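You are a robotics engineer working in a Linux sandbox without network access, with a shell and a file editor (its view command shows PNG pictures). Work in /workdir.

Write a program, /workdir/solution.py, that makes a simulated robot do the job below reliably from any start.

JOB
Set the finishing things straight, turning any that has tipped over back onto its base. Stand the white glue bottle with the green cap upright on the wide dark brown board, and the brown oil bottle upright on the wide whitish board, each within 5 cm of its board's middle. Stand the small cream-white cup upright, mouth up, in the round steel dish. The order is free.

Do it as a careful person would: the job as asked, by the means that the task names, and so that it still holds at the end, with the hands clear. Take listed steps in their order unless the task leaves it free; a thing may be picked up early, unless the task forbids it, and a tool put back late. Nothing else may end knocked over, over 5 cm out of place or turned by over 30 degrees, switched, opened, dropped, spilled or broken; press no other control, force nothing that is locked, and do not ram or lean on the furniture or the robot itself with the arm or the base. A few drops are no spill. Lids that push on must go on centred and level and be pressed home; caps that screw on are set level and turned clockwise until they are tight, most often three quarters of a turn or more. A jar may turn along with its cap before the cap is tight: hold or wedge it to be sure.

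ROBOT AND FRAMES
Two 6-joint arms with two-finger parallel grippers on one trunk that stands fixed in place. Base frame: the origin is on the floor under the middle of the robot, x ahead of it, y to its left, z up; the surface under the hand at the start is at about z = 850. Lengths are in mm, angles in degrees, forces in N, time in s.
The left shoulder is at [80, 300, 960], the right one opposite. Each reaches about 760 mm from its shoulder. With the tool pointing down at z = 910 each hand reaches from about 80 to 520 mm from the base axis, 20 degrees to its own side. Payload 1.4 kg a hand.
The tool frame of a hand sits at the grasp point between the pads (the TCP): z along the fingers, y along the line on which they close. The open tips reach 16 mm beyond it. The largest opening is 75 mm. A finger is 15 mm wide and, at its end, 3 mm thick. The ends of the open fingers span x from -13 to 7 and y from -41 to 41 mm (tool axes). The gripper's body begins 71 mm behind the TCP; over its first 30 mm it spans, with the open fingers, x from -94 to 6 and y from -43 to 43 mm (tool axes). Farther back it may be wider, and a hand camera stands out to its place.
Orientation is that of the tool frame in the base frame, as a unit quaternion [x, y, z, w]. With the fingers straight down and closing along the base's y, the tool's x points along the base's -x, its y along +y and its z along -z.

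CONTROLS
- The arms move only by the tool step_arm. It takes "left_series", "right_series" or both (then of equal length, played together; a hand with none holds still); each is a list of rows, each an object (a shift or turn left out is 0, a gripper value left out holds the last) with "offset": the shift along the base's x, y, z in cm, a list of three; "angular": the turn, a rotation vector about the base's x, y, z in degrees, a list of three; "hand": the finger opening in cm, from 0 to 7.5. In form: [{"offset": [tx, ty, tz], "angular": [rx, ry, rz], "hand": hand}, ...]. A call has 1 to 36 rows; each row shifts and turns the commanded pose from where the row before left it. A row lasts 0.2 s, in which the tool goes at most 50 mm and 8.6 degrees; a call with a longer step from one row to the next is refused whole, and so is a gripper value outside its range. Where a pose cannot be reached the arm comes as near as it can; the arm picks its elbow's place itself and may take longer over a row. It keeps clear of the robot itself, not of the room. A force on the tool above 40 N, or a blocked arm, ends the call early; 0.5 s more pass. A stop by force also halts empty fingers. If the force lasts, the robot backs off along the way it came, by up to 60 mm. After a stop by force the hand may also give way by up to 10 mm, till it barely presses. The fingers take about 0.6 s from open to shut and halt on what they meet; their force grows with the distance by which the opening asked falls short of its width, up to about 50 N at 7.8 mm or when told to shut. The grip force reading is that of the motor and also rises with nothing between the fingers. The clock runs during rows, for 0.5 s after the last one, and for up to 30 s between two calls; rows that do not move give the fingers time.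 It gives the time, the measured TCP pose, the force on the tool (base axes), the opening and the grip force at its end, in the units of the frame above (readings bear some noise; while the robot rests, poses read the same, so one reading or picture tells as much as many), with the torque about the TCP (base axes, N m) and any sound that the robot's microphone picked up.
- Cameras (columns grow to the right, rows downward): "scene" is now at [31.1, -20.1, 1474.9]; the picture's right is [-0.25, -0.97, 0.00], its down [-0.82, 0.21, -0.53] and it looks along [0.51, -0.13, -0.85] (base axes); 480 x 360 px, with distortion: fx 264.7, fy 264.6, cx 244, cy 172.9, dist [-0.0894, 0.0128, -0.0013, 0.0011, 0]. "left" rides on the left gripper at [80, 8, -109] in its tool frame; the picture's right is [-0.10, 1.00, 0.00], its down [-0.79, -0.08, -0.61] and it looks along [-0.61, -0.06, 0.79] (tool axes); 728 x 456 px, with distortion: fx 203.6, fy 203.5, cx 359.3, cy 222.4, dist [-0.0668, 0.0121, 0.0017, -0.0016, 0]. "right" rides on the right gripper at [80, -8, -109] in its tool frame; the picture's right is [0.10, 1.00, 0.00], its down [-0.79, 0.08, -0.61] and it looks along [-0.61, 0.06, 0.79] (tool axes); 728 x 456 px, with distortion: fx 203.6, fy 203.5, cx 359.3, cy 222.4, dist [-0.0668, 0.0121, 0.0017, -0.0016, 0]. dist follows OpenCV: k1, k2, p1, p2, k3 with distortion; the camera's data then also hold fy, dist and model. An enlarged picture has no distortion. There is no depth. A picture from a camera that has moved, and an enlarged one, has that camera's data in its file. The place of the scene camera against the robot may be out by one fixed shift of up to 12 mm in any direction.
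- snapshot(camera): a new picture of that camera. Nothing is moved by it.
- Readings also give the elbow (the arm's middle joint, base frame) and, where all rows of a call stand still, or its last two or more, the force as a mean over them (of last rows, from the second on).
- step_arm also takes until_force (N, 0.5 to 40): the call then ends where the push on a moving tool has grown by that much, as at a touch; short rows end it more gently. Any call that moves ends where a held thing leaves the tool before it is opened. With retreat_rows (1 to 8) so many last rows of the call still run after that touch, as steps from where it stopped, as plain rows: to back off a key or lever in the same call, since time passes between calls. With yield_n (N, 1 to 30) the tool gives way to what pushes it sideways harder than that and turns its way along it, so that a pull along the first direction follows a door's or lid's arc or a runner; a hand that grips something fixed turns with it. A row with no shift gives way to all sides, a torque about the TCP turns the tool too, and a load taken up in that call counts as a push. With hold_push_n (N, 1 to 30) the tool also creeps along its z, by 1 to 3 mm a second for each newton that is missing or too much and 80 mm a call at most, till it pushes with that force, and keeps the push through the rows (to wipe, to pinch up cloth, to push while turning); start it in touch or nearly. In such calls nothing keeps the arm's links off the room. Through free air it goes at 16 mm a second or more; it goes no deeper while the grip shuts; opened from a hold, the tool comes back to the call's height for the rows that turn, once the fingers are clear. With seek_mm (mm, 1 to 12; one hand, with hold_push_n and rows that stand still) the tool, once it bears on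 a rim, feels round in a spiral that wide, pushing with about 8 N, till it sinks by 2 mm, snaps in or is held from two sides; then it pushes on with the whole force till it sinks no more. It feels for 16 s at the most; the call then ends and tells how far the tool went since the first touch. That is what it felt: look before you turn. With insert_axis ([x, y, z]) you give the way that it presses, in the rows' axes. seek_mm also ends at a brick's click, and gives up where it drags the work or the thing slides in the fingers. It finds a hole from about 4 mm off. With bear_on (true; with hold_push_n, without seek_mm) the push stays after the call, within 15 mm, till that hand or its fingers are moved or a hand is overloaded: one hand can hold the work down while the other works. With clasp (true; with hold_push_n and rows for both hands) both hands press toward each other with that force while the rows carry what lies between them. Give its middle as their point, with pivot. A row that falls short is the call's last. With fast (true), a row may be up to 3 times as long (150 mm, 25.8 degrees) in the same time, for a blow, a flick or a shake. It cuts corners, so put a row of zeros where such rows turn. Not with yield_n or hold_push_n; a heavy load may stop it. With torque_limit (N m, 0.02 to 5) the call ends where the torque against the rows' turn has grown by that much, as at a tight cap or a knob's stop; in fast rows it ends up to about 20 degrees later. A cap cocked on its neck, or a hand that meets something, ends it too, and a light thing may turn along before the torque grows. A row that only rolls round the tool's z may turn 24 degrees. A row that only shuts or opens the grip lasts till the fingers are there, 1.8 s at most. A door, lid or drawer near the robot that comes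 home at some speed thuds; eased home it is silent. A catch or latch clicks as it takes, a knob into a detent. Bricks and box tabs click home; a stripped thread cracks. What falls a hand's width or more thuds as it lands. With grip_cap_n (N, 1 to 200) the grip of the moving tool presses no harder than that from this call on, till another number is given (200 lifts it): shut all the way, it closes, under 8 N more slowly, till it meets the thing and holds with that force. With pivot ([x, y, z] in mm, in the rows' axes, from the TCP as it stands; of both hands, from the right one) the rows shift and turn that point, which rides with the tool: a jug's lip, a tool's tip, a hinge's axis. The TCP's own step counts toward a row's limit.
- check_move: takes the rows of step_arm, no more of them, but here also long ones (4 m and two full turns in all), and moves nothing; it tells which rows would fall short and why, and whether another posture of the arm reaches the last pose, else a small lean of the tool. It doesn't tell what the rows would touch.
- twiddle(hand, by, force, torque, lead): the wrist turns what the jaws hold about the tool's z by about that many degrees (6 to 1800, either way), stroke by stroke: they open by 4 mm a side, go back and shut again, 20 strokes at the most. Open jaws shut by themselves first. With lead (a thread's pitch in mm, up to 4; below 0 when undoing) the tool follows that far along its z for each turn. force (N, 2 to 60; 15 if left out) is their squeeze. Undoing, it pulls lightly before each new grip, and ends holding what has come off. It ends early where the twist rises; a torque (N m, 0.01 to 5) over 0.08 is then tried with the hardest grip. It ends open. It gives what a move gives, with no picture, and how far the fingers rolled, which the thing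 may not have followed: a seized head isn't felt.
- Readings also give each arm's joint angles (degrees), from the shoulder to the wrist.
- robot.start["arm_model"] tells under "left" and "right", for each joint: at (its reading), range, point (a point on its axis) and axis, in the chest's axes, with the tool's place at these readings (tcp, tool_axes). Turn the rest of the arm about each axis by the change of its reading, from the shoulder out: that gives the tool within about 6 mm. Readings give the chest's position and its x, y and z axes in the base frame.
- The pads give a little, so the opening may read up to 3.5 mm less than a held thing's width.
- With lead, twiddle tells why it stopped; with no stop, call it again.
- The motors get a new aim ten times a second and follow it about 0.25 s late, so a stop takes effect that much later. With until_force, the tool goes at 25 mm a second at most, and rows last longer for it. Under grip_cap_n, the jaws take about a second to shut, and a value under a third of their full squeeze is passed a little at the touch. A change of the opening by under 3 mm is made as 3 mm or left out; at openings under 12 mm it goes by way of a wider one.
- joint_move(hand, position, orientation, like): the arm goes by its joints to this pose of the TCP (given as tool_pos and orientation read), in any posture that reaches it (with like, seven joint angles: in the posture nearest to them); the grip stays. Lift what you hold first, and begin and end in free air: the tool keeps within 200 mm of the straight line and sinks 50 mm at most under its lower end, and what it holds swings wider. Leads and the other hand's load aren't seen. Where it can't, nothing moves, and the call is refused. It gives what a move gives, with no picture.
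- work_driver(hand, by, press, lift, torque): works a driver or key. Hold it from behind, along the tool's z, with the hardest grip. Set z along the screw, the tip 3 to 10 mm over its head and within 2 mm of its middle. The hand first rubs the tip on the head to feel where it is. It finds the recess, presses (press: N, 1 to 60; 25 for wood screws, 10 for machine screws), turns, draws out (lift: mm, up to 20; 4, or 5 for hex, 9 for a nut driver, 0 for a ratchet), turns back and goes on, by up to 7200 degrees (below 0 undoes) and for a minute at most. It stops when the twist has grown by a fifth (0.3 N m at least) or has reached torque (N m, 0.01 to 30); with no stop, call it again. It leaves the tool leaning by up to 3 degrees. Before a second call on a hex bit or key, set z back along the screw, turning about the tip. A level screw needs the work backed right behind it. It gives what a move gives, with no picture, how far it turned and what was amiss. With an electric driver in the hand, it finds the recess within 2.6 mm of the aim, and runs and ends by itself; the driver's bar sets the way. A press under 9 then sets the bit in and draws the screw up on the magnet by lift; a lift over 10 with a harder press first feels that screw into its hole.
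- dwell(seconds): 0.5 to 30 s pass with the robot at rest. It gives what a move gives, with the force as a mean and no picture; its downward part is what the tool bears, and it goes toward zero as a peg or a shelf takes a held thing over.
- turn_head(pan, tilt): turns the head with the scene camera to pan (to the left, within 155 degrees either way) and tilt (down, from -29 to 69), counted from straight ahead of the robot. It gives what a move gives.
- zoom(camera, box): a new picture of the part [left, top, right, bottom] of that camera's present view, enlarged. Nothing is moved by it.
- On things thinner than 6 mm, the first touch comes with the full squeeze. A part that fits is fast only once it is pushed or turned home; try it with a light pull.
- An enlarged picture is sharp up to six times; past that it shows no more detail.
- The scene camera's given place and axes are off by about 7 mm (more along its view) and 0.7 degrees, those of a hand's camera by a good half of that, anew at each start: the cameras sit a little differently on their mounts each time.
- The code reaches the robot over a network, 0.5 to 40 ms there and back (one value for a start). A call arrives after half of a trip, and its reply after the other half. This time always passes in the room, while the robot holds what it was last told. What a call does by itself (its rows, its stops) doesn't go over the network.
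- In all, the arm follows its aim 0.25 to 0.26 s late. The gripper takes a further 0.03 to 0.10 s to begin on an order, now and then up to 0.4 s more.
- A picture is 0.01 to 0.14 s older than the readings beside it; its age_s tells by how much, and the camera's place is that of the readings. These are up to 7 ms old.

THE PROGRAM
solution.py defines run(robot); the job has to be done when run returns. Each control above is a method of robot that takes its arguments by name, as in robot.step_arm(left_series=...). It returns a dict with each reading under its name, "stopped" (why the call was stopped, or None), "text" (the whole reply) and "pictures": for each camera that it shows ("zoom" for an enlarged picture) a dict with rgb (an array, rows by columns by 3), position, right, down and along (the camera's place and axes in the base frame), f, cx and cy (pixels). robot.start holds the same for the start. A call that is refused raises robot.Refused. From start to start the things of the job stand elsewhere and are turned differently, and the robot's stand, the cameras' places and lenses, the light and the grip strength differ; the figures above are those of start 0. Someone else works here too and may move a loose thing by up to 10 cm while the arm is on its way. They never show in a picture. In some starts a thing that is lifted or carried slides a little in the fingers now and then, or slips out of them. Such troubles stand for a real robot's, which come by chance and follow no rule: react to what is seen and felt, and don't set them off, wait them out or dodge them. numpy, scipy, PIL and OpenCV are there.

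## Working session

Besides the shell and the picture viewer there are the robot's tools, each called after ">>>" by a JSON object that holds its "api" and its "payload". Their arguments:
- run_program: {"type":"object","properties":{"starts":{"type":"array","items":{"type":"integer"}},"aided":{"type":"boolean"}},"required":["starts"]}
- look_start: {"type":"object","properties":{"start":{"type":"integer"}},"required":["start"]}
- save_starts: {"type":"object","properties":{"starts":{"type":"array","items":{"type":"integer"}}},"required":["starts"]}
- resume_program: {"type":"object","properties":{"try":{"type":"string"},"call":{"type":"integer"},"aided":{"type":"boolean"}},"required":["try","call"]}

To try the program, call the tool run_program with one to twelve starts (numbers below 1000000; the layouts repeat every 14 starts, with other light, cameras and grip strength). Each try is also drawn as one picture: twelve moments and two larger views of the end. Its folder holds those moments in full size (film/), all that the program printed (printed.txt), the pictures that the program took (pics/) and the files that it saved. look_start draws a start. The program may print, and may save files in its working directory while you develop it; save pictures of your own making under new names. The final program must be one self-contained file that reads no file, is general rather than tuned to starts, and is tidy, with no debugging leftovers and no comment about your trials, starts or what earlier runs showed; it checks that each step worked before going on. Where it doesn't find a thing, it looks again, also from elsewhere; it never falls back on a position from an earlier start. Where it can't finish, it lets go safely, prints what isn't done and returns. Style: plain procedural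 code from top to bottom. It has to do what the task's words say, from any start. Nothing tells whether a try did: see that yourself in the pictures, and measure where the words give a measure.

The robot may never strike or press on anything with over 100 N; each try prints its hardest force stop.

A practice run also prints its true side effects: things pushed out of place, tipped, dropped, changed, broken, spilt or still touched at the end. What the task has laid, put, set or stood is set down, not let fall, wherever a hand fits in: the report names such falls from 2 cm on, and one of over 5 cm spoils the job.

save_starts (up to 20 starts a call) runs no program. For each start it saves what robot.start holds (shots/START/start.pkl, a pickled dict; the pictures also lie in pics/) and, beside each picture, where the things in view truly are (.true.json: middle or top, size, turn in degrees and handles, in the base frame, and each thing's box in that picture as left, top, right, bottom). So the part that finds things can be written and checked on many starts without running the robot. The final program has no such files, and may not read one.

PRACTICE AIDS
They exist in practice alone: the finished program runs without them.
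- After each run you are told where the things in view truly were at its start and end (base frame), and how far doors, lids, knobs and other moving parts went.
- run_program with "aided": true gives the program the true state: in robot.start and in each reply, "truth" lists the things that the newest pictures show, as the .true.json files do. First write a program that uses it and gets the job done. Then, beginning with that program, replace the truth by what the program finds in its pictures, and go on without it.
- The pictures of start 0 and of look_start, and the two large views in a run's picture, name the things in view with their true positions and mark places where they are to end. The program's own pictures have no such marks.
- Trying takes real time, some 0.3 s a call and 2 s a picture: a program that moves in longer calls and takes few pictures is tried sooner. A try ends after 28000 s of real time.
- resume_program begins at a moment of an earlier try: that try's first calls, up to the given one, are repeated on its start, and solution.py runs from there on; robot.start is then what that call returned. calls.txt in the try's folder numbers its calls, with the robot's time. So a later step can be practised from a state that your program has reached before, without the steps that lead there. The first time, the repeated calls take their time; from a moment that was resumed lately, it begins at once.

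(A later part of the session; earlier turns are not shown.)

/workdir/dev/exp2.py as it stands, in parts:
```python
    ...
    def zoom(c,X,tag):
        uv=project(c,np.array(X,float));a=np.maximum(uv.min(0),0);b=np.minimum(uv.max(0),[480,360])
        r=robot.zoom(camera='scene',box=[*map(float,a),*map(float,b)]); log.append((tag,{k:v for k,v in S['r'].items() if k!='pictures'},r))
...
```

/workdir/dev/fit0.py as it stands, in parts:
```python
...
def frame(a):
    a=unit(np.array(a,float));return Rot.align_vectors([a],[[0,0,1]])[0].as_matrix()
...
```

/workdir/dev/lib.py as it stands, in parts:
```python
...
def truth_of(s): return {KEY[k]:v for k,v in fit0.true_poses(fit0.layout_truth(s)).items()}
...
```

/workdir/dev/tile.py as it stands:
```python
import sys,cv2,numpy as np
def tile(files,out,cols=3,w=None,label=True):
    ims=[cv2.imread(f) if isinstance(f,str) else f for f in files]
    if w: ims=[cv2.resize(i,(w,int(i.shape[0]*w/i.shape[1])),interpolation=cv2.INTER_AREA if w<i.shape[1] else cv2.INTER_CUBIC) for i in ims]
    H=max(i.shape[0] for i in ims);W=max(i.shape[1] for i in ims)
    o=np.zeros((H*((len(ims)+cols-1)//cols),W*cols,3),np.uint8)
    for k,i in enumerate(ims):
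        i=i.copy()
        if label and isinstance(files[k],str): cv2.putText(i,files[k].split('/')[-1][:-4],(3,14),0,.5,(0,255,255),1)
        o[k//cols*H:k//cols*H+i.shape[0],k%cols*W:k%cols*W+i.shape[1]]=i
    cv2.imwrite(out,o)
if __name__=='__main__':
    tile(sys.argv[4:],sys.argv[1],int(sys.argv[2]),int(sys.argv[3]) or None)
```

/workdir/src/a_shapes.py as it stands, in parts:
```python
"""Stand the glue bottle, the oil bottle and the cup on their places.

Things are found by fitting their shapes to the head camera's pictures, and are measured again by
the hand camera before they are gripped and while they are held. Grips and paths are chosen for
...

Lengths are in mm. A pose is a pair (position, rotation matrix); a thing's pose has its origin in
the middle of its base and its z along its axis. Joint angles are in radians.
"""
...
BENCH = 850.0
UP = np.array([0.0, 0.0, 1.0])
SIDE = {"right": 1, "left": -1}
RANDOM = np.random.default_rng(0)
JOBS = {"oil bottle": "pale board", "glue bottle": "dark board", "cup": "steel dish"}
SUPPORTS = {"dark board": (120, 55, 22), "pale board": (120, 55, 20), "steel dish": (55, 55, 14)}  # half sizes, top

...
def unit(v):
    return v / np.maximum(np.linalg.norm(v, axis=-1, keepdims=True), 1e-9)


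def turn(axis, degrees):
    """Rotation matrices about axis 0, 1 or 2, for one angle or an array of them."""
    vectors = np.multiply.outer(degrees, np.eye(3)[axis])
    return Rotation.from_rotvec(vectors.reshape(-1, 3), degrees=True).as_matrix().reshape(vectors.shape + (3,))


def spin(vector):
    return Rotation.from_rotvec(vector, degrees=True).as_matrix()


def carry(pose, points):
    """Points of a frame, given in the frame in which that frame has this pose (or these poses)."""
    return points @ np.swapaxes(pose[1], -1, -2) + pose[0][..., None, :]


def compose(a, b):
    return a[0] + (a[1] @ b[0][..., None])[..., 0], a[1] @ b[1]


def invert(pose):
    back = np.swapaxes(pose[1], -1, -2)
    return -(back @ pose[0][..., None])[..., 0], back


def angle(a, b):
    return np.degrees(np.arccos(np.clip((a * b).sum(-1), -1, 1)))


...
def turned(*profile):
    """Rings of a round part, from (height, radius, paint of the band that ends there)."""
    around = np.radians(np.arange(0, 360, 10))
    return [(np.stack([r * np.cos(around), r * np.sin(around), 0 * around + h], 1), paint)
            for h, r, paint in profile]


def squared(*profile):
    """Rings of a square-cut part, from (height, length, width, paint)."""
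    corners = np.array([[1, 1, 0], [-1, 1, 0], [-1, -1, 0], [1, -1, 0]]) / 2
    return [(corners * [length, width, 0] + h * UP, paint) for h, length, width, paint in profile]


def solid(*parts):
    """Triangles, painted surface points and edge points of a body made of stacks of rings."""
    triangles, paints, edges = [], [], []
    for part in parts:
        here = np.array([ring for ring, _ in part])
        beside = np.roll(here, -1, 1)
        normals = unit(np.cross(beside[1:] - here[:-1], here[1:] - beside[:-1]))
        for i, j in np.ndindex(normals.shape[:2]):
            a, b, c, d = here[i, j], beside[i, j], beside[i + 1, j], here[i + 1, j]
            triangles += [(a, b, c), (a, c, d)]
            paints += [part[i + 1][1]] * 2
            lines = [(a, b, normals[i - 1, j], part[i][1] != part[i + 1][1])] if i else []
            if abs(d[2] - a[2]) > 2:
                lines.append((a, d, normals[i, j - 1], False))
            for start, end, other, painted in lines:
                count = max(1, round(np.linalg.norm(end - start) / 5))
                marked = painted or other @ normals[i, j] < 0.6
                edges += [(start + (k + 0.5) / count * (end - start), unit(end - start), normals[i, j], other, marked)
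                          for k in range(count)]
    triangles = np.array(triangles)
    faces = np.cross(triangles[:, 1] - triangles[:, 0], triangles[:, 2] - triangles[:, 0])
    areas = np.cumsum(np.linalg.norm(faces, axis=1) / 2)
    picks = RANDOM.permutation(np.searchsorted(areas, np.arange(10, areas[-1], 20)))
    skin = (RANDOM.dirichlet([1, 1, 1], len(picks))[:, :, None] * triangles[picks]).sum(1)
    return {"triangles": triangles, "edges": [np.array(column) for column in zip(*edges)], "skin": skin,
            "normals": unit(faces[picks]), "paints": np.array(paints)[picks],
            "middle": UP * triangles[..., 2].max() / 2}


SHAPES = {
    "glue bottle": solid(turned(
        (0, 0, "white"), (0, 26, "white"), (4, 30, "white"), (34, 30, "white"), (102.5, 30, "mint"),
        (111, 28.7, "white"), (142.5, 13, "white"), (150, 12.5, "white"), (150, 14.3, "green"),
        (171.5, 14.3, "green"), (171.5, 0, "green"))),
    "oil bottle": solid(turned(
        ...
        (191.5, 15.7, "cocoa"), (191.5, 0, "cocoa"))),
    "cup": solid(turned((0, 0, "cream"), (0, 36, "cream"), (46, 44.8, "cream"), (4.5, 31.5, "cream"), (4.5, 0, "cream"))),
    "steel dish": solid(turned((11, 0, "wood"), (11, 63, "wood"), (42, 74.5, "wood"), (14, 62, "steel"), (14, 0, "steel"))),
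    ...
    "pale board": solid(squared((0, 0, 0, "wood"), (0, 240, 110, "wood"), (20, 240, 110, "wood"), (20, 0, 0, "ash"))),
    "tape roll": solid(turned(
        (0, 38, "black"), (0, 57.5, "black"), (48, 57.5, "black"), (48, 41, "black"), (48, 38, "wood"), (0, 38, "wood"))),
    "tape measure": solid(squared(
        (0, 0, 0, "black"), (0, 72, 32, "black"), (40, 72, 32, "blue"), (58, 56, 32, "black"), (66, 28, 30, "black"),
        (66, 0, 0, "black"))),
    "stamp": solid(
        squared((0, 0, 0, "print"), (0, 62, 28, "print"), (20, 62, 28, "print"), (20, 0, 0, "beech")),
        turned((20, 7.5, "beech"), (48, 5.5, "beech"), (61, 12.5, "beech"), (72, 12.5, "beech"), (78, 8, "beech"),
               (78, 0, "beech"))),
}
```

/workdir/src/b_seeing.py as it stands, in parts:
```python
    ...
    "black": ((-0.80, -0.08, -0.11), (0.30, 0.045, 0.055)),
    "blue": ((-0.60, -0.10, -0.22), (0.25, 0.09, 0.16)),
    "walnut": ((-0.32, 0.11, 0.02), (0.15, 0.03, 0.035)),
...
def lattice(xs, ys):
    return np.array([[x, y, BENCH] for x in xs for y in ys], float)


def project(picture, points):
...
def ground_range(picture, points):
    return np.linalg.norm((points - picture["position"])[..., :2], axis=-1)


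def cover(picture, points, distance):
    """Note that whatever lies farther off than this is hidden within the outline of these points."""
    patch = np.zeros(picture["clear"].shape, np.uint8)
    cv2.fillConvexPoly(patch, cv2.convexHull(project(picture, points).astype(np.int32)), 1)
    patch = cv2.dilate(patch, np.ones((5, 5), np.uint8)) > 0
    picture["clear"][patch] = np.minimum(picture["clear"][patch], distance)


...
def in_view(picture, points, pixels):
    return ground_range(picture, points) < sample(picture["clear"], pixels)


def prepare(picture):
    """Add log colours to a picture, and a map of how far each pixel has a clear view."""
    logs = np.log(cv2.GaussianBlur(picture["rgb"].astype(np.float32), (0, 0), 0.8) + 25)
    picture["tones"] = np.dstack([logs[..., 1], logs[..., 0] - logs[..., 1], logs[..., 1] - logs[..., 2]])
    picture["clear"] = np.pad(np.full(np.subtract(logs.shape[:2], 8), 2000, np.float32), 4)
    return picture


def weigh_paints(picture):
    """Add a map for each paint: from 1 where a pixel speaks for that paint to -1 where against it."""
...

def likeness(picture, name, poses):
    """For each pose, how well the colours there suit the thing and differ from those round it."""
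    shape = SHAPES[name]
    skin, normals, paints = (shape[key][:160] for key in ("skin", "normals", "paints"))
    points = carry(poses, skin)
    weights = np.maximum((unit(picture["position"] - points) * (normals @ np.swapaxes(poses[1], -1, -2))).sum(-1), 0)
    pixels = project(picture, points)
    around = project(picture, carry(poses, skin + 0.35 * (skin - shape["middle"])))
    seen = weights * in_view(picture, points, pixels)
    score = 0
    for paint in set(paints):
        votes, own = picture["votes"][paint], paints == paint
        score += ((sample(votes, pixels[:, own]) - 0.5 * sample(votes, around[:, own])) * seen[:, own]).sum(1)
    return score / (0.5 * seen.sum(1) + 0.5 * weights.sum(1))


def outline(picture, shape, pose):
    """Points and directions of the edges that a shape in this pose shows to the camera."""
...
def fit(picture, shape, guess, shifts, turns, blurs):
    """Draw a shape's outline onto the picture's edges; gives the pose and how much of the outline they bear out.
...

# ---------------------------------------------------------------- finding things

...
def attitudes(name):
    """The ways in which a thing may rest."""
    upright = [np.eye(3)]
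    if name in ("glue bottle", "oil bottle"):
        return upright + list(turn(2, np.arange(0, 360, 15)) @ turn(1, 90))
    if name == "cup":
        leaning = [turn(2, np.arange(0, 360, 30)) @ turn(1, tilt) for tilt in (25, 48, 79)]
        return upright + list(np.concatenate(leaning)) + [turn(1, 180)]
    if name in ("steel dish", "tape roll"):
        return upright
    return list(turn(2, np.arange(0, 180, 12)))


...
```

View /workdir/dev/t.png

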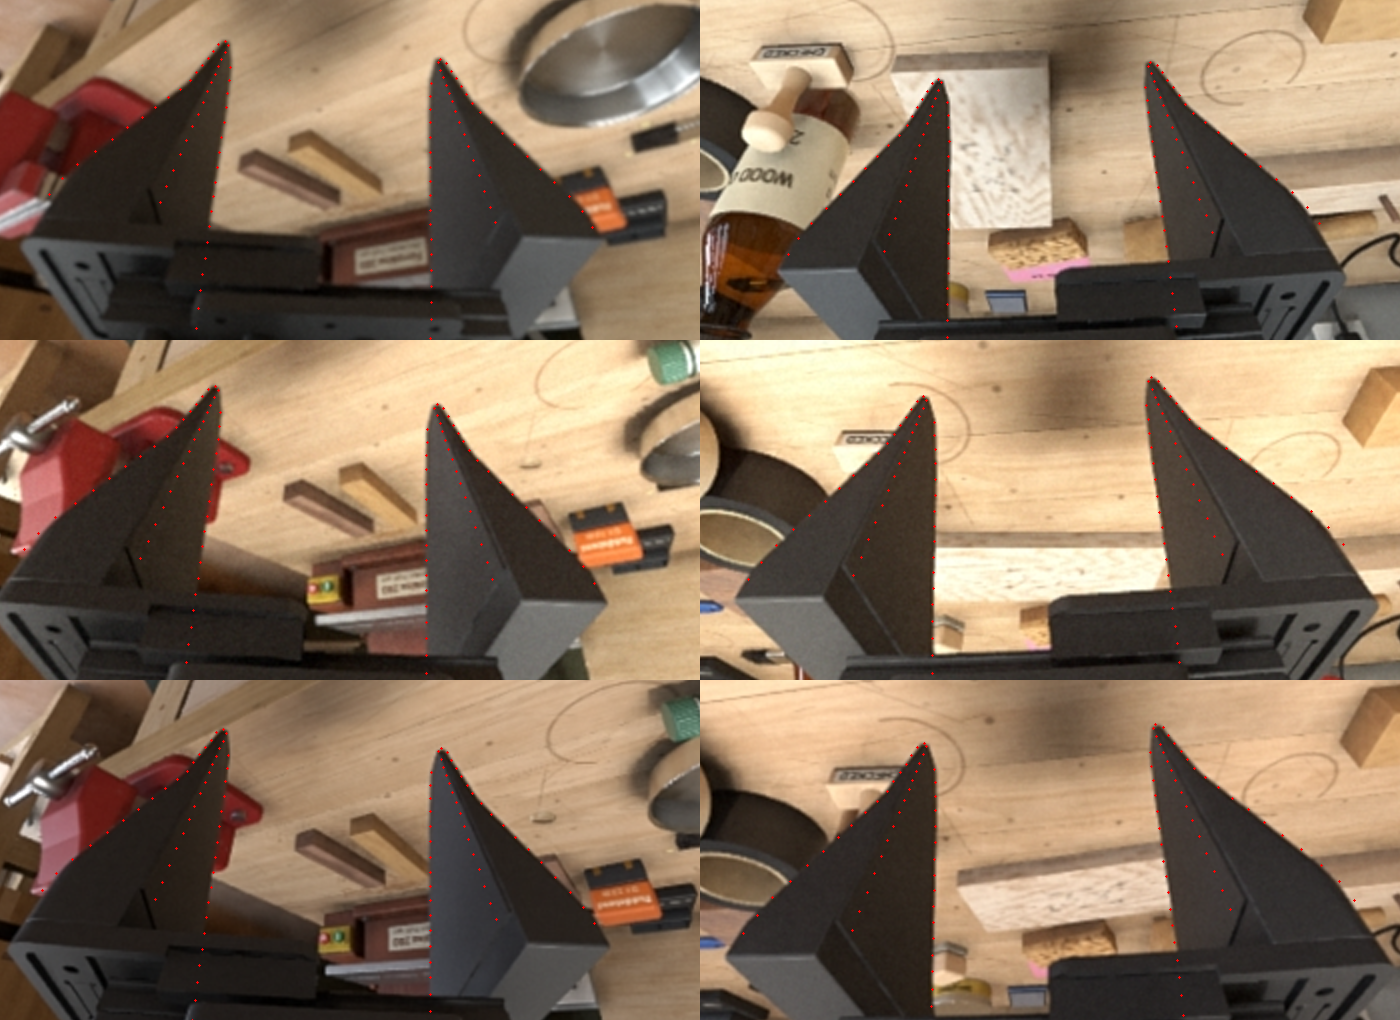

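```bash
cd /workdir && python - <<'E'
p='src/a_shapes.py';s=open(p).read()
s=s.replace("Lengths are in mm. A pose is a pair (position, rotation matrix); a thing's pose has its origin in\nthe middle of its base and its z along its axis. Joint angles are in radians.","Lengths are in mm and angles in degrees. A pose is a pair (position, rotation matrix); a thing's pose\nhas its origin in the middle of its base and its z along its axis. A step that fails raises RuntimeError.")
s=s.replace('''(4.5, 31.5, "cream"), (4.5, 0, "cream")''','''(3, 33, "cream"), (3, 0, "cream")''')
a=s.index('    "tape measure": solid');
s=s[:a]+'''    "tape measure": solid(squared(
        (0, 0, 0, "navy"), (0, 72, 32, "navy"), (40, 72, 32, "navy"), (58, 56, 32, "navy"), (66, 28, 30, "navy"),
        (66, 0, 0, "navy"))),
    "stamp": solid(
        squared((0, 0, 0, "print"), (0, 62, 28, "print"), (16, 62, 28, "print"), (16, 0, 0, "beech")),
        turned((16, 9.5, "beech"), (36, 6, "beech"), (58, 9.5, "beech"), (61, 13.5, "beech"), (71, 13.5, "beech"),
               (75, 10.5, "beech"), (78, 5, "beech"), (78, 0, "beech"))),
}


def finger(side, opening):
    """Rings of one finger in the tool frame."""
    rings = []
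    for z, back, front, thickness in ((-60, -57, 7, 24.5), (-51, -50, 7, 23), (-14, -25, 7, 6), (5, -12, 6.5, 4),
                                      (14, -1.5, 6.5, 3), (15, 3, 5, 1)):
        low, high = sorted([side * opening / 2, side * (opening / 2 + thickness)])
        rings.append((np.array([[front, high, z], [back, high, z], [back, low, z], [front, low, z]], float), "black"))
    return rings
'''
s=s.replace('''RANDOM = np.random.default_rng(0)
''','''RANDOM = np.random.default_rng(0)
RIG = {}  # the robot, its latest readings, and what has been learnt about its cameras
''')
s=s.replace('''def angle(a, b):''','''def pick(poses, index):
    return poses[0][index], poses[1][index]


def shifted(pose, shift):
    return pose[0] + shift, pose[1]


def twist(start, end):
    """The rotation vectors that lead from one rotation matrix to another."""
    return Rotation.from_matrix(end @ np.swapaxes(start, -1, -2)).as_rotvec(degrees=True)


def length(v):
    return np.linalg.norm(v, axis=-1)


def angle(a, b):''')
open(p,'w').write(s)

p='src/b_seeing.py';s=open(p).read()
s=s.replace('"blue": ((-0.60, -0.10, -0.22), (0.25, 0.09, 0.16)),','"navy": ((-0.70, -0.12, -0.21), (0.22, 0.08, 0.14)),')
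s=s.replace('def likeness(picture, name, poses):','def likeness(picture, name, poses, count):').replace('shape[key][:160]','shape[key][:count]')
s=s[:s.index('# ---------------------------------------------------------------- finding things')].rstrip()+'\n'
open(p,'w').write(s)
E
cat > src/c_arm.py <<'E'


# ---------------------------------------------------------------- the arms

LOWEST = np.array([-120, -88, 22, -88, -88, -118])
HIGHEST = np.array([120, 118, 175, 88, 88, 118])
UPPER_ARM, FOREARM, WRIST_LINK, ELBOW_BEND = 264.0, 252.2, 74.0, 13.76
WRIST_TO_TOOL = np.array([44.0, 0.0, 166.3])


def arm_root(hand):
    return np.array([60.0, -300.0 * SIDE[hand], 960.0])


def forward(hand, joints):
    """The tool's pose, and the places of shoulder, elbow and both wrist joints, at these joint angles."""
    yaw, shoulder, elbow, pitch, swing, roll = np.moveaxis(joints, -1, 0)
    plane = turn(2, yaw)
    places = [arm_root(hand) + 20 * plane[..., 0]]
    slopes = shoulder, shoulder + elbow - ELBOW_BEND, shoulder + elbow + pitch
    for slope, link in zip(slopes, (UPPER_ARM, FOREARM, WRIST_LINK)):
        places.append(places[-1] + link * (plane @ turn(1, slope))[..., 2])
    rotation = plane @ turn(1, slopes[2]) @ turn(0, swing) @ turn(2, roll)
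    return (places[-1] + rotation @ WRIST_TO_TOOL, rotation), np.stack(places, -2)


def inverse(hand, pose):
    """The joint angles for tool poses; a pose beyond reach gives an elbow that is out of its range."""
    wrist = pose[0] - pose[1] @ WRIST_TO_TOOL - arm_root(hand)
    yaw = np.arctan2(wrist[..., 1], wrist[..., 0])
    local = turn(2, -np.degrees(yaw)) @ pose[1]
    slope = np.arctan2(local[..., 0, 2], local[..., 2, 2]) % (2 * np.pi)
    swing = -np.arcsin(np.clip(local[..., 1, 2], -1, 1))
    roll = np.arctan2(local[..., 1, 0], local[..., 1, 1])
    out = length(wrist[..., :2]) - 20 - WRIST_LINK * np.sin(slope)
    up = wrist[..., 2] - WRIST_LINK * np.cos(slope)
    bend = np.arccos(np.clip((out ** 2 + up ** 2 - UPPER_ARM ** 2 - FOREARM ** 2) / (2 * UPPER_ARM * FOREARM), -1, 1))
    shoulder = np.arctan2(out, up) - np.arctan2(FOREARM * np.sin(bend), UPPER_ARM + FOREARM * np.cos(bend))
    elbow = bend + np.radians(ELBOW_BEND)
    return np.degrees(np.stack([yaw, shoulder, elbow, slope - shoulder - elbow, swing, roll], -1))


def slack(joints):
    return np.minimum(joints - LOWEST, HIGHEST - joints).min(-1)


def hand_balls(opening):
    """Balls (x, y, z, radius) in the tool frame that fill the fingers, the gripper, its camera and the wrist."""
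    one_finger = ((3, 2, 10, 6), (-3, 3, -3, 9), (0, 4, -18, 8), (-20, 4, -18, 8), (-3, 9, -37, 12), (-30, 9, -37, 12),
                  (-5, 12, -56, 13), (-45, 12, -56, 13))
    fingers = [(x, side * (opening / 2 + y), z, radius) for x, y, z, radius in one_finger for side in (1, -1)]
    body = [(x, y, -90, 21) for x in (-13, -44, -75) for y in (-32, 0, 32)]
    return np.array(fingers + body + [(80, 0, -115, 28), (38, 0, -125, 25), (-44, 0, -130, 44), (-44, 0, -166, 44)], float)


def arm_balls(hand, joints, balls):
    """Centres and radii, in the base frame, of these balls on the tool and of the balls that fill the arm."""
    pose, places = forward(hand, joints)
    shares = np.linspace(0, 1, 5)[:, None]
    links = [places[..., i, None, :] * (1 - shares) + places[..., i + 1, None, :] * shares for i in (0, 1)]
    return np.concatenate([carry(pose, balls[:, :3])] + links, -2), np.append(balls[:, 3], [48] * 10)


def reading(hand, name):
    return np.array(RIG["readings"][f"{hand}_{name}"], float)


def tool_pose(hand):
    return reading(hand, "tool_pos"), Rotation.from_quat(reading(hand, "orientation")).as_matrix()


def play(hand, rows, **options):
    for first in range(0, len(rows), 36):
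        try:
            RIG["readings"] = RIG["robot"].step_arm(**{f"{hand}_series": rows[first:first + 36]}, **options)
        except RIG["robot"].Refused as refusal:
            raise RuntimeError(f"a move of the {hand} arm was refused: {refusal}")
        if RIG["readings"]["stopped"]:
            raise RuntimeError(f"the {hand} arm was stopped: {RIG['readings']['stopped']}")


def row(shift, turning=np.zeros(3)):
    return {"offset": (shift / 10).tolist(), "angular": turning.tolist()}


def glide(hand, target, pace=10):
    """Move the tool straight from where it is read to the target, by at most pace mm a row."""
    start = tool_pose(hand)
    shift, turning = target[0] - start[0], twist(start[1], target[1])
    count = int(max(length(shift) / pace, length(turning) / 3)) + 1
    play(hand, [row(shift / count, turning / count)] * count + [{}])


def settle(hand, target, within=1.5):
    """Work off what the soft joints have left of a move."""
    for _ in range(4):
        gap = length(target[0] - tool_pose(hand)[0])
        if gap > 30:
            raise RuntimeError(f"the {hand} hand is {gap:.0f} mm off its aim")
        if gap > within:
            glide(hand, target)


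def set_fingers(hand, opening):
    """Move the fingers gently to this opening."""
    now = reading(hand, "opening")
    widths = np.linspace(now, opening, int(abs(opening - now) / 10) + 2)[1:]
    play(hand, [{"hand": float(width / 10)} for width in widths] + [{}] * 2)


def follow(hand, path):
    """Run along a finely divided path of joint angles, easing in and out."""
    (places, rotations), _ = forward(hand, path)
    efforts = np.maximum(length(np.diff(places, axis=0)) / 18, length(twist(rotations[:-1], rotations[1:])) / 3.6)
    progress = np.append(0, np.cumsum(efforts + 1e-6))
    marks = progress[-1] * (1 - np.cos(np.linspace(0, np.pi, int(progress[-1]) + 3))) / 2
    (places, rotations), _ = forward(hand, np.transpose([np.interp(marks, progress, joint) for joint in path.T]))
    play(hand, list(map(row, np.diff(places, axis=0), twist(rotations[:-1], rotations[1:]))) + [{}])
E
cat > src/d_finding.py <<'E'


# ---------------------------------------------------------------- finding things with the head camera

SEARCH_ORDER = {  # nearer things first, each with the least score that counts as found
    "oil bottle": 0.78, "glue bottle": 0.95, "cup": 0.95, "steel dish": 0.68, "dark board": 0.95, "pale board": 0.95,
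    "tape roll": 0.85, "tape measure": 0.8, "stamp": 0.62}
WORK_AREA = lattice(range(280, 850, 10), range(-560, 561, 10))


def middle_of(name, pose):
    return pose[0] + pose[1] @ SHAPES[name]["middle"]


def tilt_of(pose):
    return angle(pose[1][:, 2], UP)


def attitudes(name):
    """The ways in which a thing may rest."""
    upright = [np.eye(3)]
    if name in ("glue bottle", "oil bottle"):
        return upright + list(turn(2, np.arange(0, 360, 15)) @ turn(1, 90))
    if name == "cup":
        leaning = [turn(2, np.arange(0, 360, 30)) @ turn(1, tilt) for tilt in (25, 48, 79)]
        return upright + list(np.concatenate(leaning)) + [turn(1, 180)]
    if name in ("steel dish", "tape roll"):
        return upright
    return list(turn(2, np.arange(0, 180, 12)))


def rested(things, name, middles, rotation):
    """Poses of a thing, so turned, that rests on the bench, a board or the dish with its middle over these points."""
    floors = np.full(len(middles), BENCH)
    for support, (half_length, half_width, top) in SUPPORTS.items():
        if support in things and name in JOBS:
            local = np.abs((middles - things[support][0]) @ things[support][1])
            floors[(local[:, 0] < half_length) & (local[:, 1] < half_width)] = BENCH + top
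    places = middles - rotation @ SHAPES[name]["middle"]
    places[:, 2] = floors - min((SHAPES[name]["triangles"] @ rotation[2]).min(), 0)
    return places, np.broadcast_to(rotation, (len(places), 3, 3))


def head_view(points):
    """An enlarged picture from the head camera that holds these points, with the arms masked out."""
    whole = RIG["head"]
    pixels = project(dict(whole, position=whole["position"] + RIG["head shift"]), points)
    size = np.array(whole["rgb"].shape[1::-1])
    half = max((np.ptp(pixels, axis=0) / 2 / size).max(), 0.085) * size
    middle = np.clip((pixels.min(0) + pixels.max(0)) / 2, np.minimum(half, size / 2), np.maximum(size - half, size / 2))
    box = np.concatenate([np.maximum(middle - half, 0), np.minimum(middle + half, size)])
    picture = prepare(dict(RIG["robot"].zoom(camera="scene", box=box.tolist())["pictures"]["zoom"]))
    picture["position"] = picture["position"] + RIG["head shift"]
    around = np.outer(np.cos(np.arange(13) / 2), picture["right"]) + np.outer(np.sin(np.arange(13) / 2), picture["down"])
    for hand in SIDE:
        for centre, radius in zip(*arm_balls(hand, inverse(hand, tool_pose(hand)), hand_balls(reading(hand, "opening")))):
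            if (centre - picture["position"]) @ picture["along"] > 2 * radius:
                cover(picture, centre + (1.15 * radius + 8) * around, 0)
    return picture


def close_view(things, name, pose):
    """An enlarged picture of one thing, with what stands before it masked out."""
    picture = head_view(carry(pose, SHAPES[name]["skin"] + 25 * SHAPES[name]["normals"]))
    return masked(picture, things, name)


def masked(picture, things, name):
    picture = dict(picture, clear=picture["clear"].copy())
    for other, pose in things.items():
        if other != name and other not in SUPPORTS:
            points = carry(pose, SHAPES[other]["edges"][0])
            cover(picture, points, np.percentile(ground_range(picture, points), 10))
    return picture


def fit_at_rest(picture, things, name, guess, blurs):
    lean = 12 if name == "cup" and 5 < tilt_of(guess) < 170 else 0.3
    guess = pick(rested(things, name, middle_of(name, guess)[None], guess[1]), 0)
    return fit(picture, SHAPES[name], guess, (20, 20, 0.3), (lean, lean, 15), blurs)


def candidates(picture, things, name, spots):
    """Poses over these spots that suit the picture, best first, each with its score from edges and colours."""
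    guesses = []
    for rotation in attitudes(name):
        poses = rested(things, name, spots, rotation)
        poses = pick(poses, np.argsort(-likeness(picture, name, poses, 30))[:300])
        scores = likeness(picture, name, poses, 200)
        guesses += [(scores[i], pick(poses, i)) for i in np.argsort(-scores)[:100]]
    tried, results = np.empty((0, 9)), []
    for _, guess in sorted(guesses, key=lambda guess: -guess[0]):
        mark = np.concatenate([middle_of(name, guess) / 18, guess[1][:, 2] / 0.3, guess[1][:, 0] / 0.3])
        if len(tried) < (30 if name in JOBS or name in SUPPORTS else 120) and (length(tried - mark) > 1).all():
            tried = np.vstack([tried, mark])
            pose, edges = fit_at_rest(picture, things, name, guess, (4, 3, 2, 1.5, 1, 1))
            results.append((edges + likeness(picture, name, pick(pose, None), 300)[0], pose))
    return sorted(results, key=lambda result: -result[0])


def measure(things, name, guesses):
    """The best fit of a thing in a close view, from these guesses."""
    picture = close_view(things, name, guesses[0])
    fits = [fit_at_rest(picture, things, name, guess, (6, 4, 3, 2, 1.5, 1.5)) for guess in guesses]
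    return max(fits, key=lambda result: result[1])[0]


def locate(view, things, name):
    """Bring one thing's pose up to date: keep it, find it anew, or strike it out if it is plainly gone."""
    picture = masked(view, things, name)
    if name in things:
        points, _ = outline(picture, SHAPES[name], things[name])
        shown = in_view(picture, points, project(picture, points)).mean()
        pose, edges = fit_at_rest(picture, things, name, things[name], (2, 1.5, 1))
        score = edges + likeness(picture, name, pick(pose, None), 300)[0]
        in_place = length(middle_of(name, pose) - middle_of(name, things[name])) < 5
        if shown < 0.3 or (in_place and edges > 0.35 and score > SEARCH_ORDER[name] * (0.5 + 0.5 * shown)):
            return
    found = candidates(picture, things, name, WORK_AREA)
    best, place = found[0][0], middle_of(name, found[0][1])
    if best > SEARCH_ORDER[name]:
        rivals = [pose for score, pose in found if score > best - 0.25 and length(middle_of(name, pose) - place) < 35]
        things[name] = measure(things, name, rivals)
    elif name in things and shown > 0.8:
        del things[name]


def aim_head(pan, tilt):
    RIG["readings"] = RIG["robot"].turn_head(pan=pan, tilt=tilt)
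    RIG["head"] = RIG["robot"].snapshot(camera="scene")["pictures"]["scene"]


def look_over(things, names):
    """Bring the poses of these things up to date."""
    view = head_view(np.array([[x, y, z] for x in (330, 800) for y in (-480, 480) for z in (BENCH, BENCH + 100)]))
    weigh_paints(view)
    for name in names:
        locate(view, things, name)


def survey(things):
    """Look the bench over, and again with the head turned elsewhere while a thing of the job is missing."""
    look_over(things, SEARCH_ORDER)
    for pan, tilt in ((-25, 54), (25, 54), (0, 66), (0, 38)):
        missing = [name for name in [*JOBS, *SUPPORTS] if name not in things]
        if missing:
            aim_head(pan, tilt)
            look_over(things, missing)
            aim_head(0, 50)


def gauge_head_height(things):
    """Correct the head camera's height by the known size of the boards."""
    rises = [fit(close_view(things, name, things[name]), SHAPES[name], things[name], (30, 30, 15), (0.3, 0.3, 5),
                 (6, 4, 3, 2, 1.5, 1.5))[0][0][2] - BENCH for name in ("dark board", "pale board") if name in things]
    rise = np.mean(rises or [0])
    eye = RIG["head"]["position"]
    RIG["head shift"] = -rise * UP
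    for name, pose in things.items():
        middle = middle_of(name, pose)
        things[name] = shifted(pose, -rise * (middle - eye) * [1, 1, 0] / (eye - middle)[2])


# ---------------------------------------------------------------- measuring with a hand camera

def gauge_hand_camera(hand):
    """Find where a hand's camera sits on its tool by the outline of the fingers."""
    picture = prepare(dict(RIG["robot"].snapshot(camera=hand)["pictures"][hand]))
    fingers = solid(*(finger(side, reading(hand, "opening")) for side in (1, -1)))
    tool = tool_pose(hand)
    fits = [fit(picture, fingers, shifted(tool, 5 * tool[1] @ np.subtract(step, 1)), 4, 0.4, (3, 2, 1.5, 1, 1))
            for step in np.ndindex(3, 3, 3)]
    pose, score = max(fits, key=lambda result: result[1])
    place, back = invert(pose if score > 0.35 else tool)
    RIG[hand] = {axis: back @ picture[axis] for axis in ("right", "down", "along")}
    RIG[hand]["position"] = place + back @ picture["position"]


def hand_view(hand):
    """A picture from a hand's camera, placed in the tool frame, with the gripper masked out."""
    picture = prepare(dict(RIG["robot"].snapshot(camera=hand)["pictures"][hand], **RIG[hand]))
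    for side in (1, -1):
        cover(picture, np.concatenate([ring for ring, _ in finger(side, reading(hand, "opening"))]), 0)
    cover(picture, np.array([[x, y, z] for x in (-94, 7) for y in (-62, 62) for z in (-58, -100)], float), 0)
    return picture


def sight(hand, name, expected, shifts, turns, tries):
    """A thing's pose in the tool frame, within about these shifts and turns of the expected one; None if it isn't there."""
    picture, shape = hand_view(hand), SHAPES[name]
    middle, results = middle_of(name, expected), []
    for spread in np.linspace(0, 1.3, tries):
        rotation = spin(spread * RANDOM.normal(size=3) * turns) @ expected[1]
        guess = middle + spread * RANDOM.normal(size=3) * shifts - rotation @ shape["middle"], rotation
        pose, score = fit(picture, shape, guess, shifts, turns, (8, 6, 4, 3, 2, 1.5, 1.2, 1.2))
        tipping = unit(np.cross(expected[1][:, 2], pose[1][:, 2])) * angle(expected[1][:, 2], pose[1][:, 2])
        oddness = length((middle_of(name, pose) - middle) / shifts) ** 2 + length(tipping / turns) ** 2
        results.append((score - 0.008 * oddness, (pose[0], spin(tipping) @ expected[1])))
    score, pose = max(results, key=lambda result: result[0])
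    return pose if score > 0.3 else None
E
cat > src/e_planning.py <<'E'


# ---------------------------------------------------------------- planning

STAND_OFF = 65  # how far from a grip the hand waits and looks
OPENINGS = {"oil bottle": 75, "glue bottle": 75, "cup": 36}
SPINS = turn(2, np.arange(0, 360, 7.5))


def bottle_grips(heights):
    """Grips across a bottle's body, as (cost, tool pose in the bottle's frame)."""
    return [(abs(lean - 15) / 30 + abs(height - heights[1]) / 20 + roll / 90,
             (np.array([5.0, 0, height]), turn(1, 90 + lean) @ turn(2, roll)))
            for height in heights for lean in (-10, 0, 6, 12, 18, 24) for roll in (0, 180)]


def cup_grips():
    """Pinches of the cup's wall, leaning along the rim, as (cost, tool pose in the cup's frame)."""
    return [(abs(lean - 15) ** 2 / 1200,
             (np.array([0.0, 40.5 * side, 34]), turn(0, -11 * side) @ turn(1, 180 - lean)))
            for lean in range(-45, 61, 15) for side in (1, -1)]


GRIPS = {"oil bottle": bottle_grips((90, 100, 110)), "glue bottle": bottle_grips((76, 86, 96)), "cup": cup_grips()}


def obstacles(things, without=None):
    points = [carry(pose, SHAPES[name]["skin"]) for name, pose in things.items() if name != without]
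    return cKDTree(np.concatenate(points + [np.zeros((1, 3))]))


def clearance(room, centres, radii):
    """How far each ball is from the bench and the things on it, up to about 40 mm."""
    distances = np.empty(centres.shape[:-1])
    for size in (radii <= 15, radii > 15):
        distances[..., size] = room.query(centres[..., size, :], eps=0.1, distance_upper_bound=radii[size].max(initial=0) + 40)[0]
    return np.minimum(np.minimum(distances, centres[..., 2] - BENCH) - radii, 40)


def load_balls(name, held):
    """Balls in the tool frame that cover a thing held in this pose."""
    skin = SHAPES[name]["skin"]
    points = carry(held, skin[np.unique(np.round(skin / 25), axis=0, return_index=True)[1]])
    return np.column_stack([points, np.full(len(points), 4)])


def way_out(name, thing, tool):
    """The direction in which the open fingers leave a thing: out of the cup's mouth, or straight back."""
    return thing[1][..., 2] if name == "cup" else -tool[1][..., 2]


def grip_costs(hand, name, grips, pose, room):
    """For each grip, spun about the thing's axis in each way: its cost, and the thing's pose so spun."""
    shape = (len(grips), len(SPINS))
    spun = np.broadcast_to(pose[0], shape + (3,)), np.broadcast_to(pose[1] @ SPINS, shape + (3, 3))
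    tools = compose(spun, tuple(np.array(part)[:, None] for part in zip(*grips)))
    outward = way_out(name, spun, tools)
    stages = [tools, shifted(tools, STAND_OFF / 2 * outward), shifted(tools, STAND_OFF * outward), shifted(tools, 30 * UP)]
    joints = np.stack([inverse(hand, stage) for stage in stages], 2)
    spare = slack(joints).min(-1)
    reached = spare > 2
    gaps = clearance(room, *arm_balls(hand, joints[reached][:, :3], hand_balls(OPENINGS[name]))).min(1)
    crowding = (np.maximum(1 - gaps / 25, 0) ** 2).sum(-1) + np.where(gaps.min(-1) < 3, np.inf, 0)
    costs = np.full(shape, np.inf)
    costs[reached] = crowding + 3 * np.maximum(1 - spare[reached] / 14, 0) ** 2
    return costs + (joints[:, :, 0, 4] / 70) ** 2 + (joints[:, :, 0, 5] / 150) ** 2, spun


def goal_places(things, name):
    """Upright poses on a thing's board or in its dish, as (cost, pose)."""
    support = things[JOBS[name]]
    top = SUPPORTS[JOBS[name]][2] + BENCH
    offsets = [(x, y) for x in (-30, -20, -10, 0, 10, 20, 30) for y in (-16, -8, 0, 8, 16)]
    return [((x / 22) ** 2 + (y / 12) ** 2, (np.append((support[0] + support[1] @ [x, y, 0])[:2], top), np.eye(3)))
            for x, y in offsets if np.hypot(x, y) < (11 if name == "cup" else 32)]


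def spare_places(things, name):
    """Poses on bare bench, near a thing, where it can be set down to be gripped anew, as (cost, pose)."""
    others = obstacles(things, name)
    front = min(middle_of(other, pose)[0] for other, pose in things.items()) - 40
    spots = lattice(np.arange(max(front, 330), 600, 25), range(-420, 421, 25))
    spots = spots[np.argsort(length(spots - things[name][0]))]
    rotations = [np.eye(3)] + ([] if name == "cup" else list(turn(2, [-50, 0, 50]) @ turn(1, 90)))
    places = []
    for rotation in rotations:
        poses = rested({}, name, spots, rotation)
        gaps = others.query(carry(poses, SHAPES[name]["skin"][:80]))[0].min(1)
        places += [(length(poses[0][i] - things[name][0]) / 150 + max(60 - gaps[i], 0) / 15, pick(poses, i))
                   for i in np.flatnonzero(gaps > 25)[:40:3]]
    return places


def least_costs(name, places, room):
    """The least cost of having a thing at each place, by hand and by grip."""
    grips = [grip for _, grip in GRIPS[name]]
    return np.array([[cost + grip_costs(hand, name, grips, pose, room)[0].min(1) for hand in SIDE] for cost, pose in places])


def plan_transfer(things, name):
    """The hand, the tool pose for the grip, and a spare place if the goal needs a second grip."""
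    room = obstacles(things, name)
    own = np.array([cost for cost, _ in GRIPS[name]])
    at_start = least_costs(name, [(0, things[name])], room)[0] + own
    at_goal = least_costs(name, goal_places(things, name), room).min(0)
    totals, spare = at_start + at_goal, None
    if totals.min() > 9:
        places = spare_places(things, name)
        at_spare = least_costs(name, places, room).reshape((-1,) + at_start.shape)
        detours = 3 + at_start + at_spare + (at_spare + at_goal + own).min((1, 2), keepdims=True)
        if detours.min(initial=np.inf) < totals.min():
            best = detours.min((1, 2)).argmin()
            totals, spare = detours[best], places[best]
    if np.isinf(totals.min()):
        raise RuntimeError(f"no grip on the {name} leads to its place")
    side, style = np.unravel_index(totals.argmin(), totals.shape)
    hand, grip = list(SIDE)[side], GRIPS[name][style][1]
    costs, spun = grip_costs(hand, name, [grip], things[name], room)
    return hand, grip, pick(spun, (0, costs.argmin())), spare


def plan_placing(hand, name, held, places, room):
    """The best of these places for a thing that is held so, spun as suits the arm; None if none is in reach."""
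    options = []
    for cost, pose in places:
        costs, spun = grip_costs(hand, name, [invert(held)], pose, room)
        options.append((cost + costs.min(), pick(spun, (0, costs.argmin()))))
    cost, pose = min(options, key=lambda option: option[0], default=(np.inf, None))
    return pose if np.isfinite(cost) else None


def plan_path(hand, target, room, load=np.empty((0, 4))):
    """A short, smooth path of joint angles to the target that keeps clear, and its least clearance."""
    start, end = inverse(hand, tool_pose(hand)), inverse(hand, target)
    balls = np.vstack([load, hand_balls(reading(hand, "opening"))])

    def paths(bends, count):
        shares = np.linspace(0, 1, count)[:, None]
        return start + shares * (end - start) + np.sin(np.pi * shares * [1, 2, 3]) @ bends

    def costs(bends):
        joints = paths(bends, 22)
        centres, radii = arm_balls(hand, joints, balls)
        strides = (length(np.diff(centres, axis=1)) ** 2).mean(-1).sum(-1)
        crowding = (np.maximum(32 - clearance(room, centres, radii).min(-1), 0) ** 2).sum(-1)
        return strides / 20 + crowding + 50 * (np.maximum(3 - slack(joints), 0) ** 2).sum(-1)

    best = mean = np.zeros((3, 6))
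    spread = np.outer([14, 7, 4], np.ones(6)) * min(1, np.abs(end - start).max() / 30)
    for _ in range(16):
        bends = np.concatenate([[best, mean], mean + spread * RANDOM.normal(size=(58, 3, 6))])
        elite = bends[np.argsort(costs(bends))[:10]]
        best, mean, spread = elite[0], elite.mean(0), 0.4 * spread + 0.6 * elite.std(0)
    path = paths(best, 150)
    gaps = clearance(room, *arm_balls(hand, path, balls)).min(-1)
    return path, gaps.min() - min(gaps[0], gaps[-1], 12)
E
cat > src/f_job.py <<'E'


# ---------------------------------------------------------------- the job

def travel(hand, target, room, load=np.empty((0, 4))):
    for _ in range(3):
        path, margin = plan_path(hand, target, room, load)
        if margin > -4:
            follow(hand, path)
            return
    raise RuntimeError(f"no clear way for the {hand} hand")


def parking_pose(hand):
    return np.array([240.0, -500.0 * SIDE[hand], 1010.0]), turn(2, -48 * SIDE[hand]) @ turn(1, 160)


def park(hand, things):
    room = obstacles(things)
    plans = [plan_path(hand, parking_pose(hand), room)]
    while plans[-1][1] < -4 and len(plans) < 3:
        plans.append(plan_path(hand, parking_pose(hand), room))
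    follow(hand, max(plans, key=lambda plan: plan[1])[0])


def take(hand, things, name, grip, pose):
    """Close in on a thing by the hand camera and grip it; gives its pose in the tool frame."""
    set_fingers(hand, OPENINGS[name])
    tool = compose(pose, grip)
    travel(hand, shifted(tool, STAND_OFF * way_out(name, pose, tool)), obstacles(things))
    planned = middle_of(name, pose)
    look_over(things, SEARCH_ORDER)
    if name not in things or length(middle_of(name, things[name]) - planned) > 15:
        raise RuntimeError(f"the {name} has been moved")
    for distance, shifts, turns, tries in ((STAND_OFF, 12, 5, 40), (32, 5, 3, 10), (0, 3, 2, 6)):
        seen = sight(hand, name, compose(invert(tool_pose(hand)), pose), shifts, turns, tries)
        if seen is None:
            raise RuntimeError(f"the {hand} hand's camera doesn't see the {name}")
        pose = compose(tool_pose(hand), seen)
        tool = compose(pose, grip)
        target = shifted(tool, distance * way_out(name, pose, tool))
        glide(hand, target)
        settle(hand, target)
    correction = (middle_of(name, pose) - planned) * [1, 1, 0] / 2
    RIG["head shift"] = RIG["head shift"] + correction
    things.update({other: shifted(things[other], correction) for other in things})
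    set_fingers(hand, 0)
    RIG["holding"] = True
    return check_hold(hand, name, compose(invert(tool_pose(hand)), pose))


def check_hold(hand, name, held):
    """Measure how a thing sits in the fingers now."""
    seen = sight(hand, name, held, (10, 2, 10), (3, 10, 3), 30)
    if seen is None or (name != "cup" and reading(hand, "opening") < 15):
        raise RuntimeError(f"the {name} is not in the {hand} hand")
    return seen


def lift(hand, name, held, room):
    """Raise a thing a little, edging away from what stands next to it."""
    tool = tool_pose(hand)
    balls = np.vstack([load_balls(name, held), hand_balls(reading(hand, "opening"))])
    shifts = np.array([[x, y, 35.0] for x in (0, -12, 12) for y in (0, -12, 12)])
    joints = inverse(hand, (tool[0] + shifts[:, None] * np.array([[0.5], [1]]), tool[1]))
    gaps = clearance(room, *arm_balls(hand, joints, balls)).min(-1).sum(-1)
    merit = gaps - 0.2 * length(shifts[:, :2]) + 5 * np.minimum(slack(joints).min(-1) - 2, 0)
    target = shifted(tool, shifts[merit.argmax()])
    glide(hand, target, 6)
    settle(hand, target, 5)


def bring(hand, things, name, held, spare):
    """Carry a thing to just above its place, looking again at the hold and the place on arrival."""
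    for _ in range(5):
        room = obstacles(things, name)
        if JOBS[name] not in things:
            spare = spare or spare_places(things, name)[0]
        pose = plan_placing(hand, name, held, [spare] if spare else goal_places(things, name), room)
        if pose is None:
            pose = plan_placing(hand, name, held, spare_places(things, name), room)
            spare = 0, pose
        if pose is None:
            raise RuntimeError(f"the {name} can't be set down as it is held")
        above = shifted(compose(pose, invert(held)), 30 * UP)
        now = compose(tool_pose(hand), held)
        if length(now[0] - pose[0] - 30 * UP) < 12 and angle(now[1][:, 2], pose[1][:, 2]) < 5:
            return held, pose
        travel(hand, above, room, load_balls(name, held))
        settle(hand, above, 3)
        held = check_hold(hand, name, held)
        things[name] = compose(tool_pose(hand), held)
        look_over(things, [other for other in SEARCH_ORDER if other != name])
    raise RuntimeError(f"the {name} doesn't stay over its place")


def lower(hand, target):
    """Go down in small steps until the held thing rests, which shows as the hand lagging behind its orders."""
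    glide(hand, shifted(target, 14 * UP), 5)
    lags = [0.0]
    for _ in range(16):
        height = tool_pose(hand)[0][2]
        play(hand, [row(-3 * UP)])
        lags.append(lags[-1] + 3 - (height - tool_pose(hand)[0][2]))
        if lags[-1] - min(lags[-5:]) > 7:
            play(hand, [row(2 * UP)] * 2)
            return
    raise RuntimeError("nothing was felt under the held thing")


def let_go(hand, things, name, held):
    """Open the fingers, centre them round the thing and draw them away."""
    set_fingers(hand, 24 if name == "cup" else 75)
    RIG["holding"] = False
    seen = sight(hand, name, held, 4, 4, 12) or held
    tool = tool_pose(hand)
    things[name] = compose(tool, seen)
    if name != "cup":
        at_fingers = seen[0] - seen[1][:, 2] * (seen[0] @ seen[1][:, 2])
        tool = shifted(tool, tool[1][:, 1] * np.clip(at_fingers[1], -6, 6))
        settle(hand, tool)
    glide(hand, shifted(tool, STAND_OFF * way_out(name, things[name], tool)), 6)


def transfer(things, name):
    """Move a thing to its place, or to a spare place from which it can be gripped better."""
    hand, grip, pose, spare = plan_transfer(things, name)
    RIG["holding"] = False
    try:
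        held = take(hand, things, name, grip, pose)
        lift(hand, name, held, obstacles(things, name))
        held, pose = bring(hand, things, name, check_hold(hand, name, held), spare)
        lower(hand, compose(pose, invert(held)))
        let_go(hand, things, name, held)
    except RuntimeError as trouble:
        print(f"{name}: {trouble}")
        set_fingers(hand, OPENINGS[name])
        tool = tool_pose(hand)
        glide(hand, shifted(tool, -40 * tool[1][:, 2]))
    park(hand, things)
    things.pop(name, None)


def stands_right(things, name):
    if name not in things or JOBS[name] not in things:
        return False
    offset = length((things[name][0] - things[JOBS[name]][0])[:2])
    return tilt_of(things[name]) < 8 and offset < (28 if name == "cup" else 43)


def run(robot):
    RIG.update({"robot": robot, "readings": robot.start, "head shift": np.zeros(3)})
    for hand in SIDE:
        glide(hand, shifted(tool_pose(hand), 100 * UP), 20)
        follow(hand, np.linspace(inverse(hand, tool_pose(hand)), inverse(hand, parking_pose(hand)), 100))
        set_fingers(hand, 75)
        gauge_hand_camera(hand)
    aim_head(0, 50)
    things = {}
    survey(things)
    gauge_head_height(things)
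    tries = dict.fromkeys(JOBS, 0)
    while True:
        open_jobs = [name for name in JOBS if not stands_right(things, name)]
        doable = [name for name in open_jobs if name in things and JOBS[name] in things and tries[name] < 3]
        if not doable:
            break
        name = doable[0]
        tries[name] += 1
        try:
            transfer(things, name)
        except RuntimeError as trouble:
            print(f"{name}: {trouble}")
        survey(things)
    for name in open_jobs:
        print(f"Not done: the {name} does not stand on its {JOBS[name]}.")
    if not open_jobs:
        print("Both bottles and the cup stand upright on their places.")
E
cat > dev/p8.py <<'E'
from lib import *
for s in [0,1,2,3,4,5,6,7,8,9,10,12][int(sys.argv[1])::2]:
    things=truth_of(s)
    for n in things:
        if n not in JOBS: things[n]=(np.append(things[n][0][:2],850.),things[n][1])
    for name in JOBS:
        t=time.time()
        try: hand,grip,pose,spare=plan_transfer(things,name)
        except RuntimeError as e: print(s,name,e);continue
        room=obstacles(things,name);tool=compose(pose,grip);held=invert(grip)
        pl=plan_placing(hand,name,held,[spare] if spare else goal_places(things,name),room)
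        t2=compose(pl,grip)
        c1=grip_costs(hand,name,[grip],pose,room)[0].min();c2=grip_costs(hand,name,[grip],pl,room)[0].min()
        print(s,name[:4],hand[0],grip[0],'lean %.0f'%(angle(grip[1][:,2],UP)-90),'q',inverse(hand,tool).round(0),'->',inverse(hand,t2).round(0),'spare' if spare else '',(pl[0]-things[JOBS[name]][0]).round(0),'c %.1f %.1f'%(c1,c2),'%.1fs'%(time.time()-t))
        things[name]=pl
E
export OMP_NUM_THREADS=1 OPENBLAS_NUM_THREADS=1; (python dev/p8.py 0 > dev/o1 2>&1 & python dev/p8.py 1 > dev/o2 2>&1; wait); cat dev/o1 dev/o2
```

```text
0 oil  l [  5.   0. 100.] lean 18 q [-24.  14. 127. -32.  -1.  -0.] -> [ -8.  20. 113. -25.  -0.  -0.]  [ 0.  0. 20.] c 0.0 0.0 0.8s
0 glue r [ 5.  0. 86.] lean 18 q [-14.   4. 131.  41. -18.  94.] -> [18. 52. 62. -6.  3.  1.]  [ 0.  0. 22.] c 1.3 0.1 2.8s
0 cup r [  0.  -40.5  34. ] lean 71 q [ 38.   9. 127. -12.  10.  -9.] -> [-18.  40.  68.  58. -13.  -8.]  [-6.  8. 14.] c 0.0 0.8 0.3s
2 oil  l [  5.   0. 100.] lean 18 q [-16.  19. 119. -30.  -1.  -0.] -> [ -7.  40.  81. -13.   0.   0.]  [ 0.  0. 20.] c 0.0 0.0 0.8s
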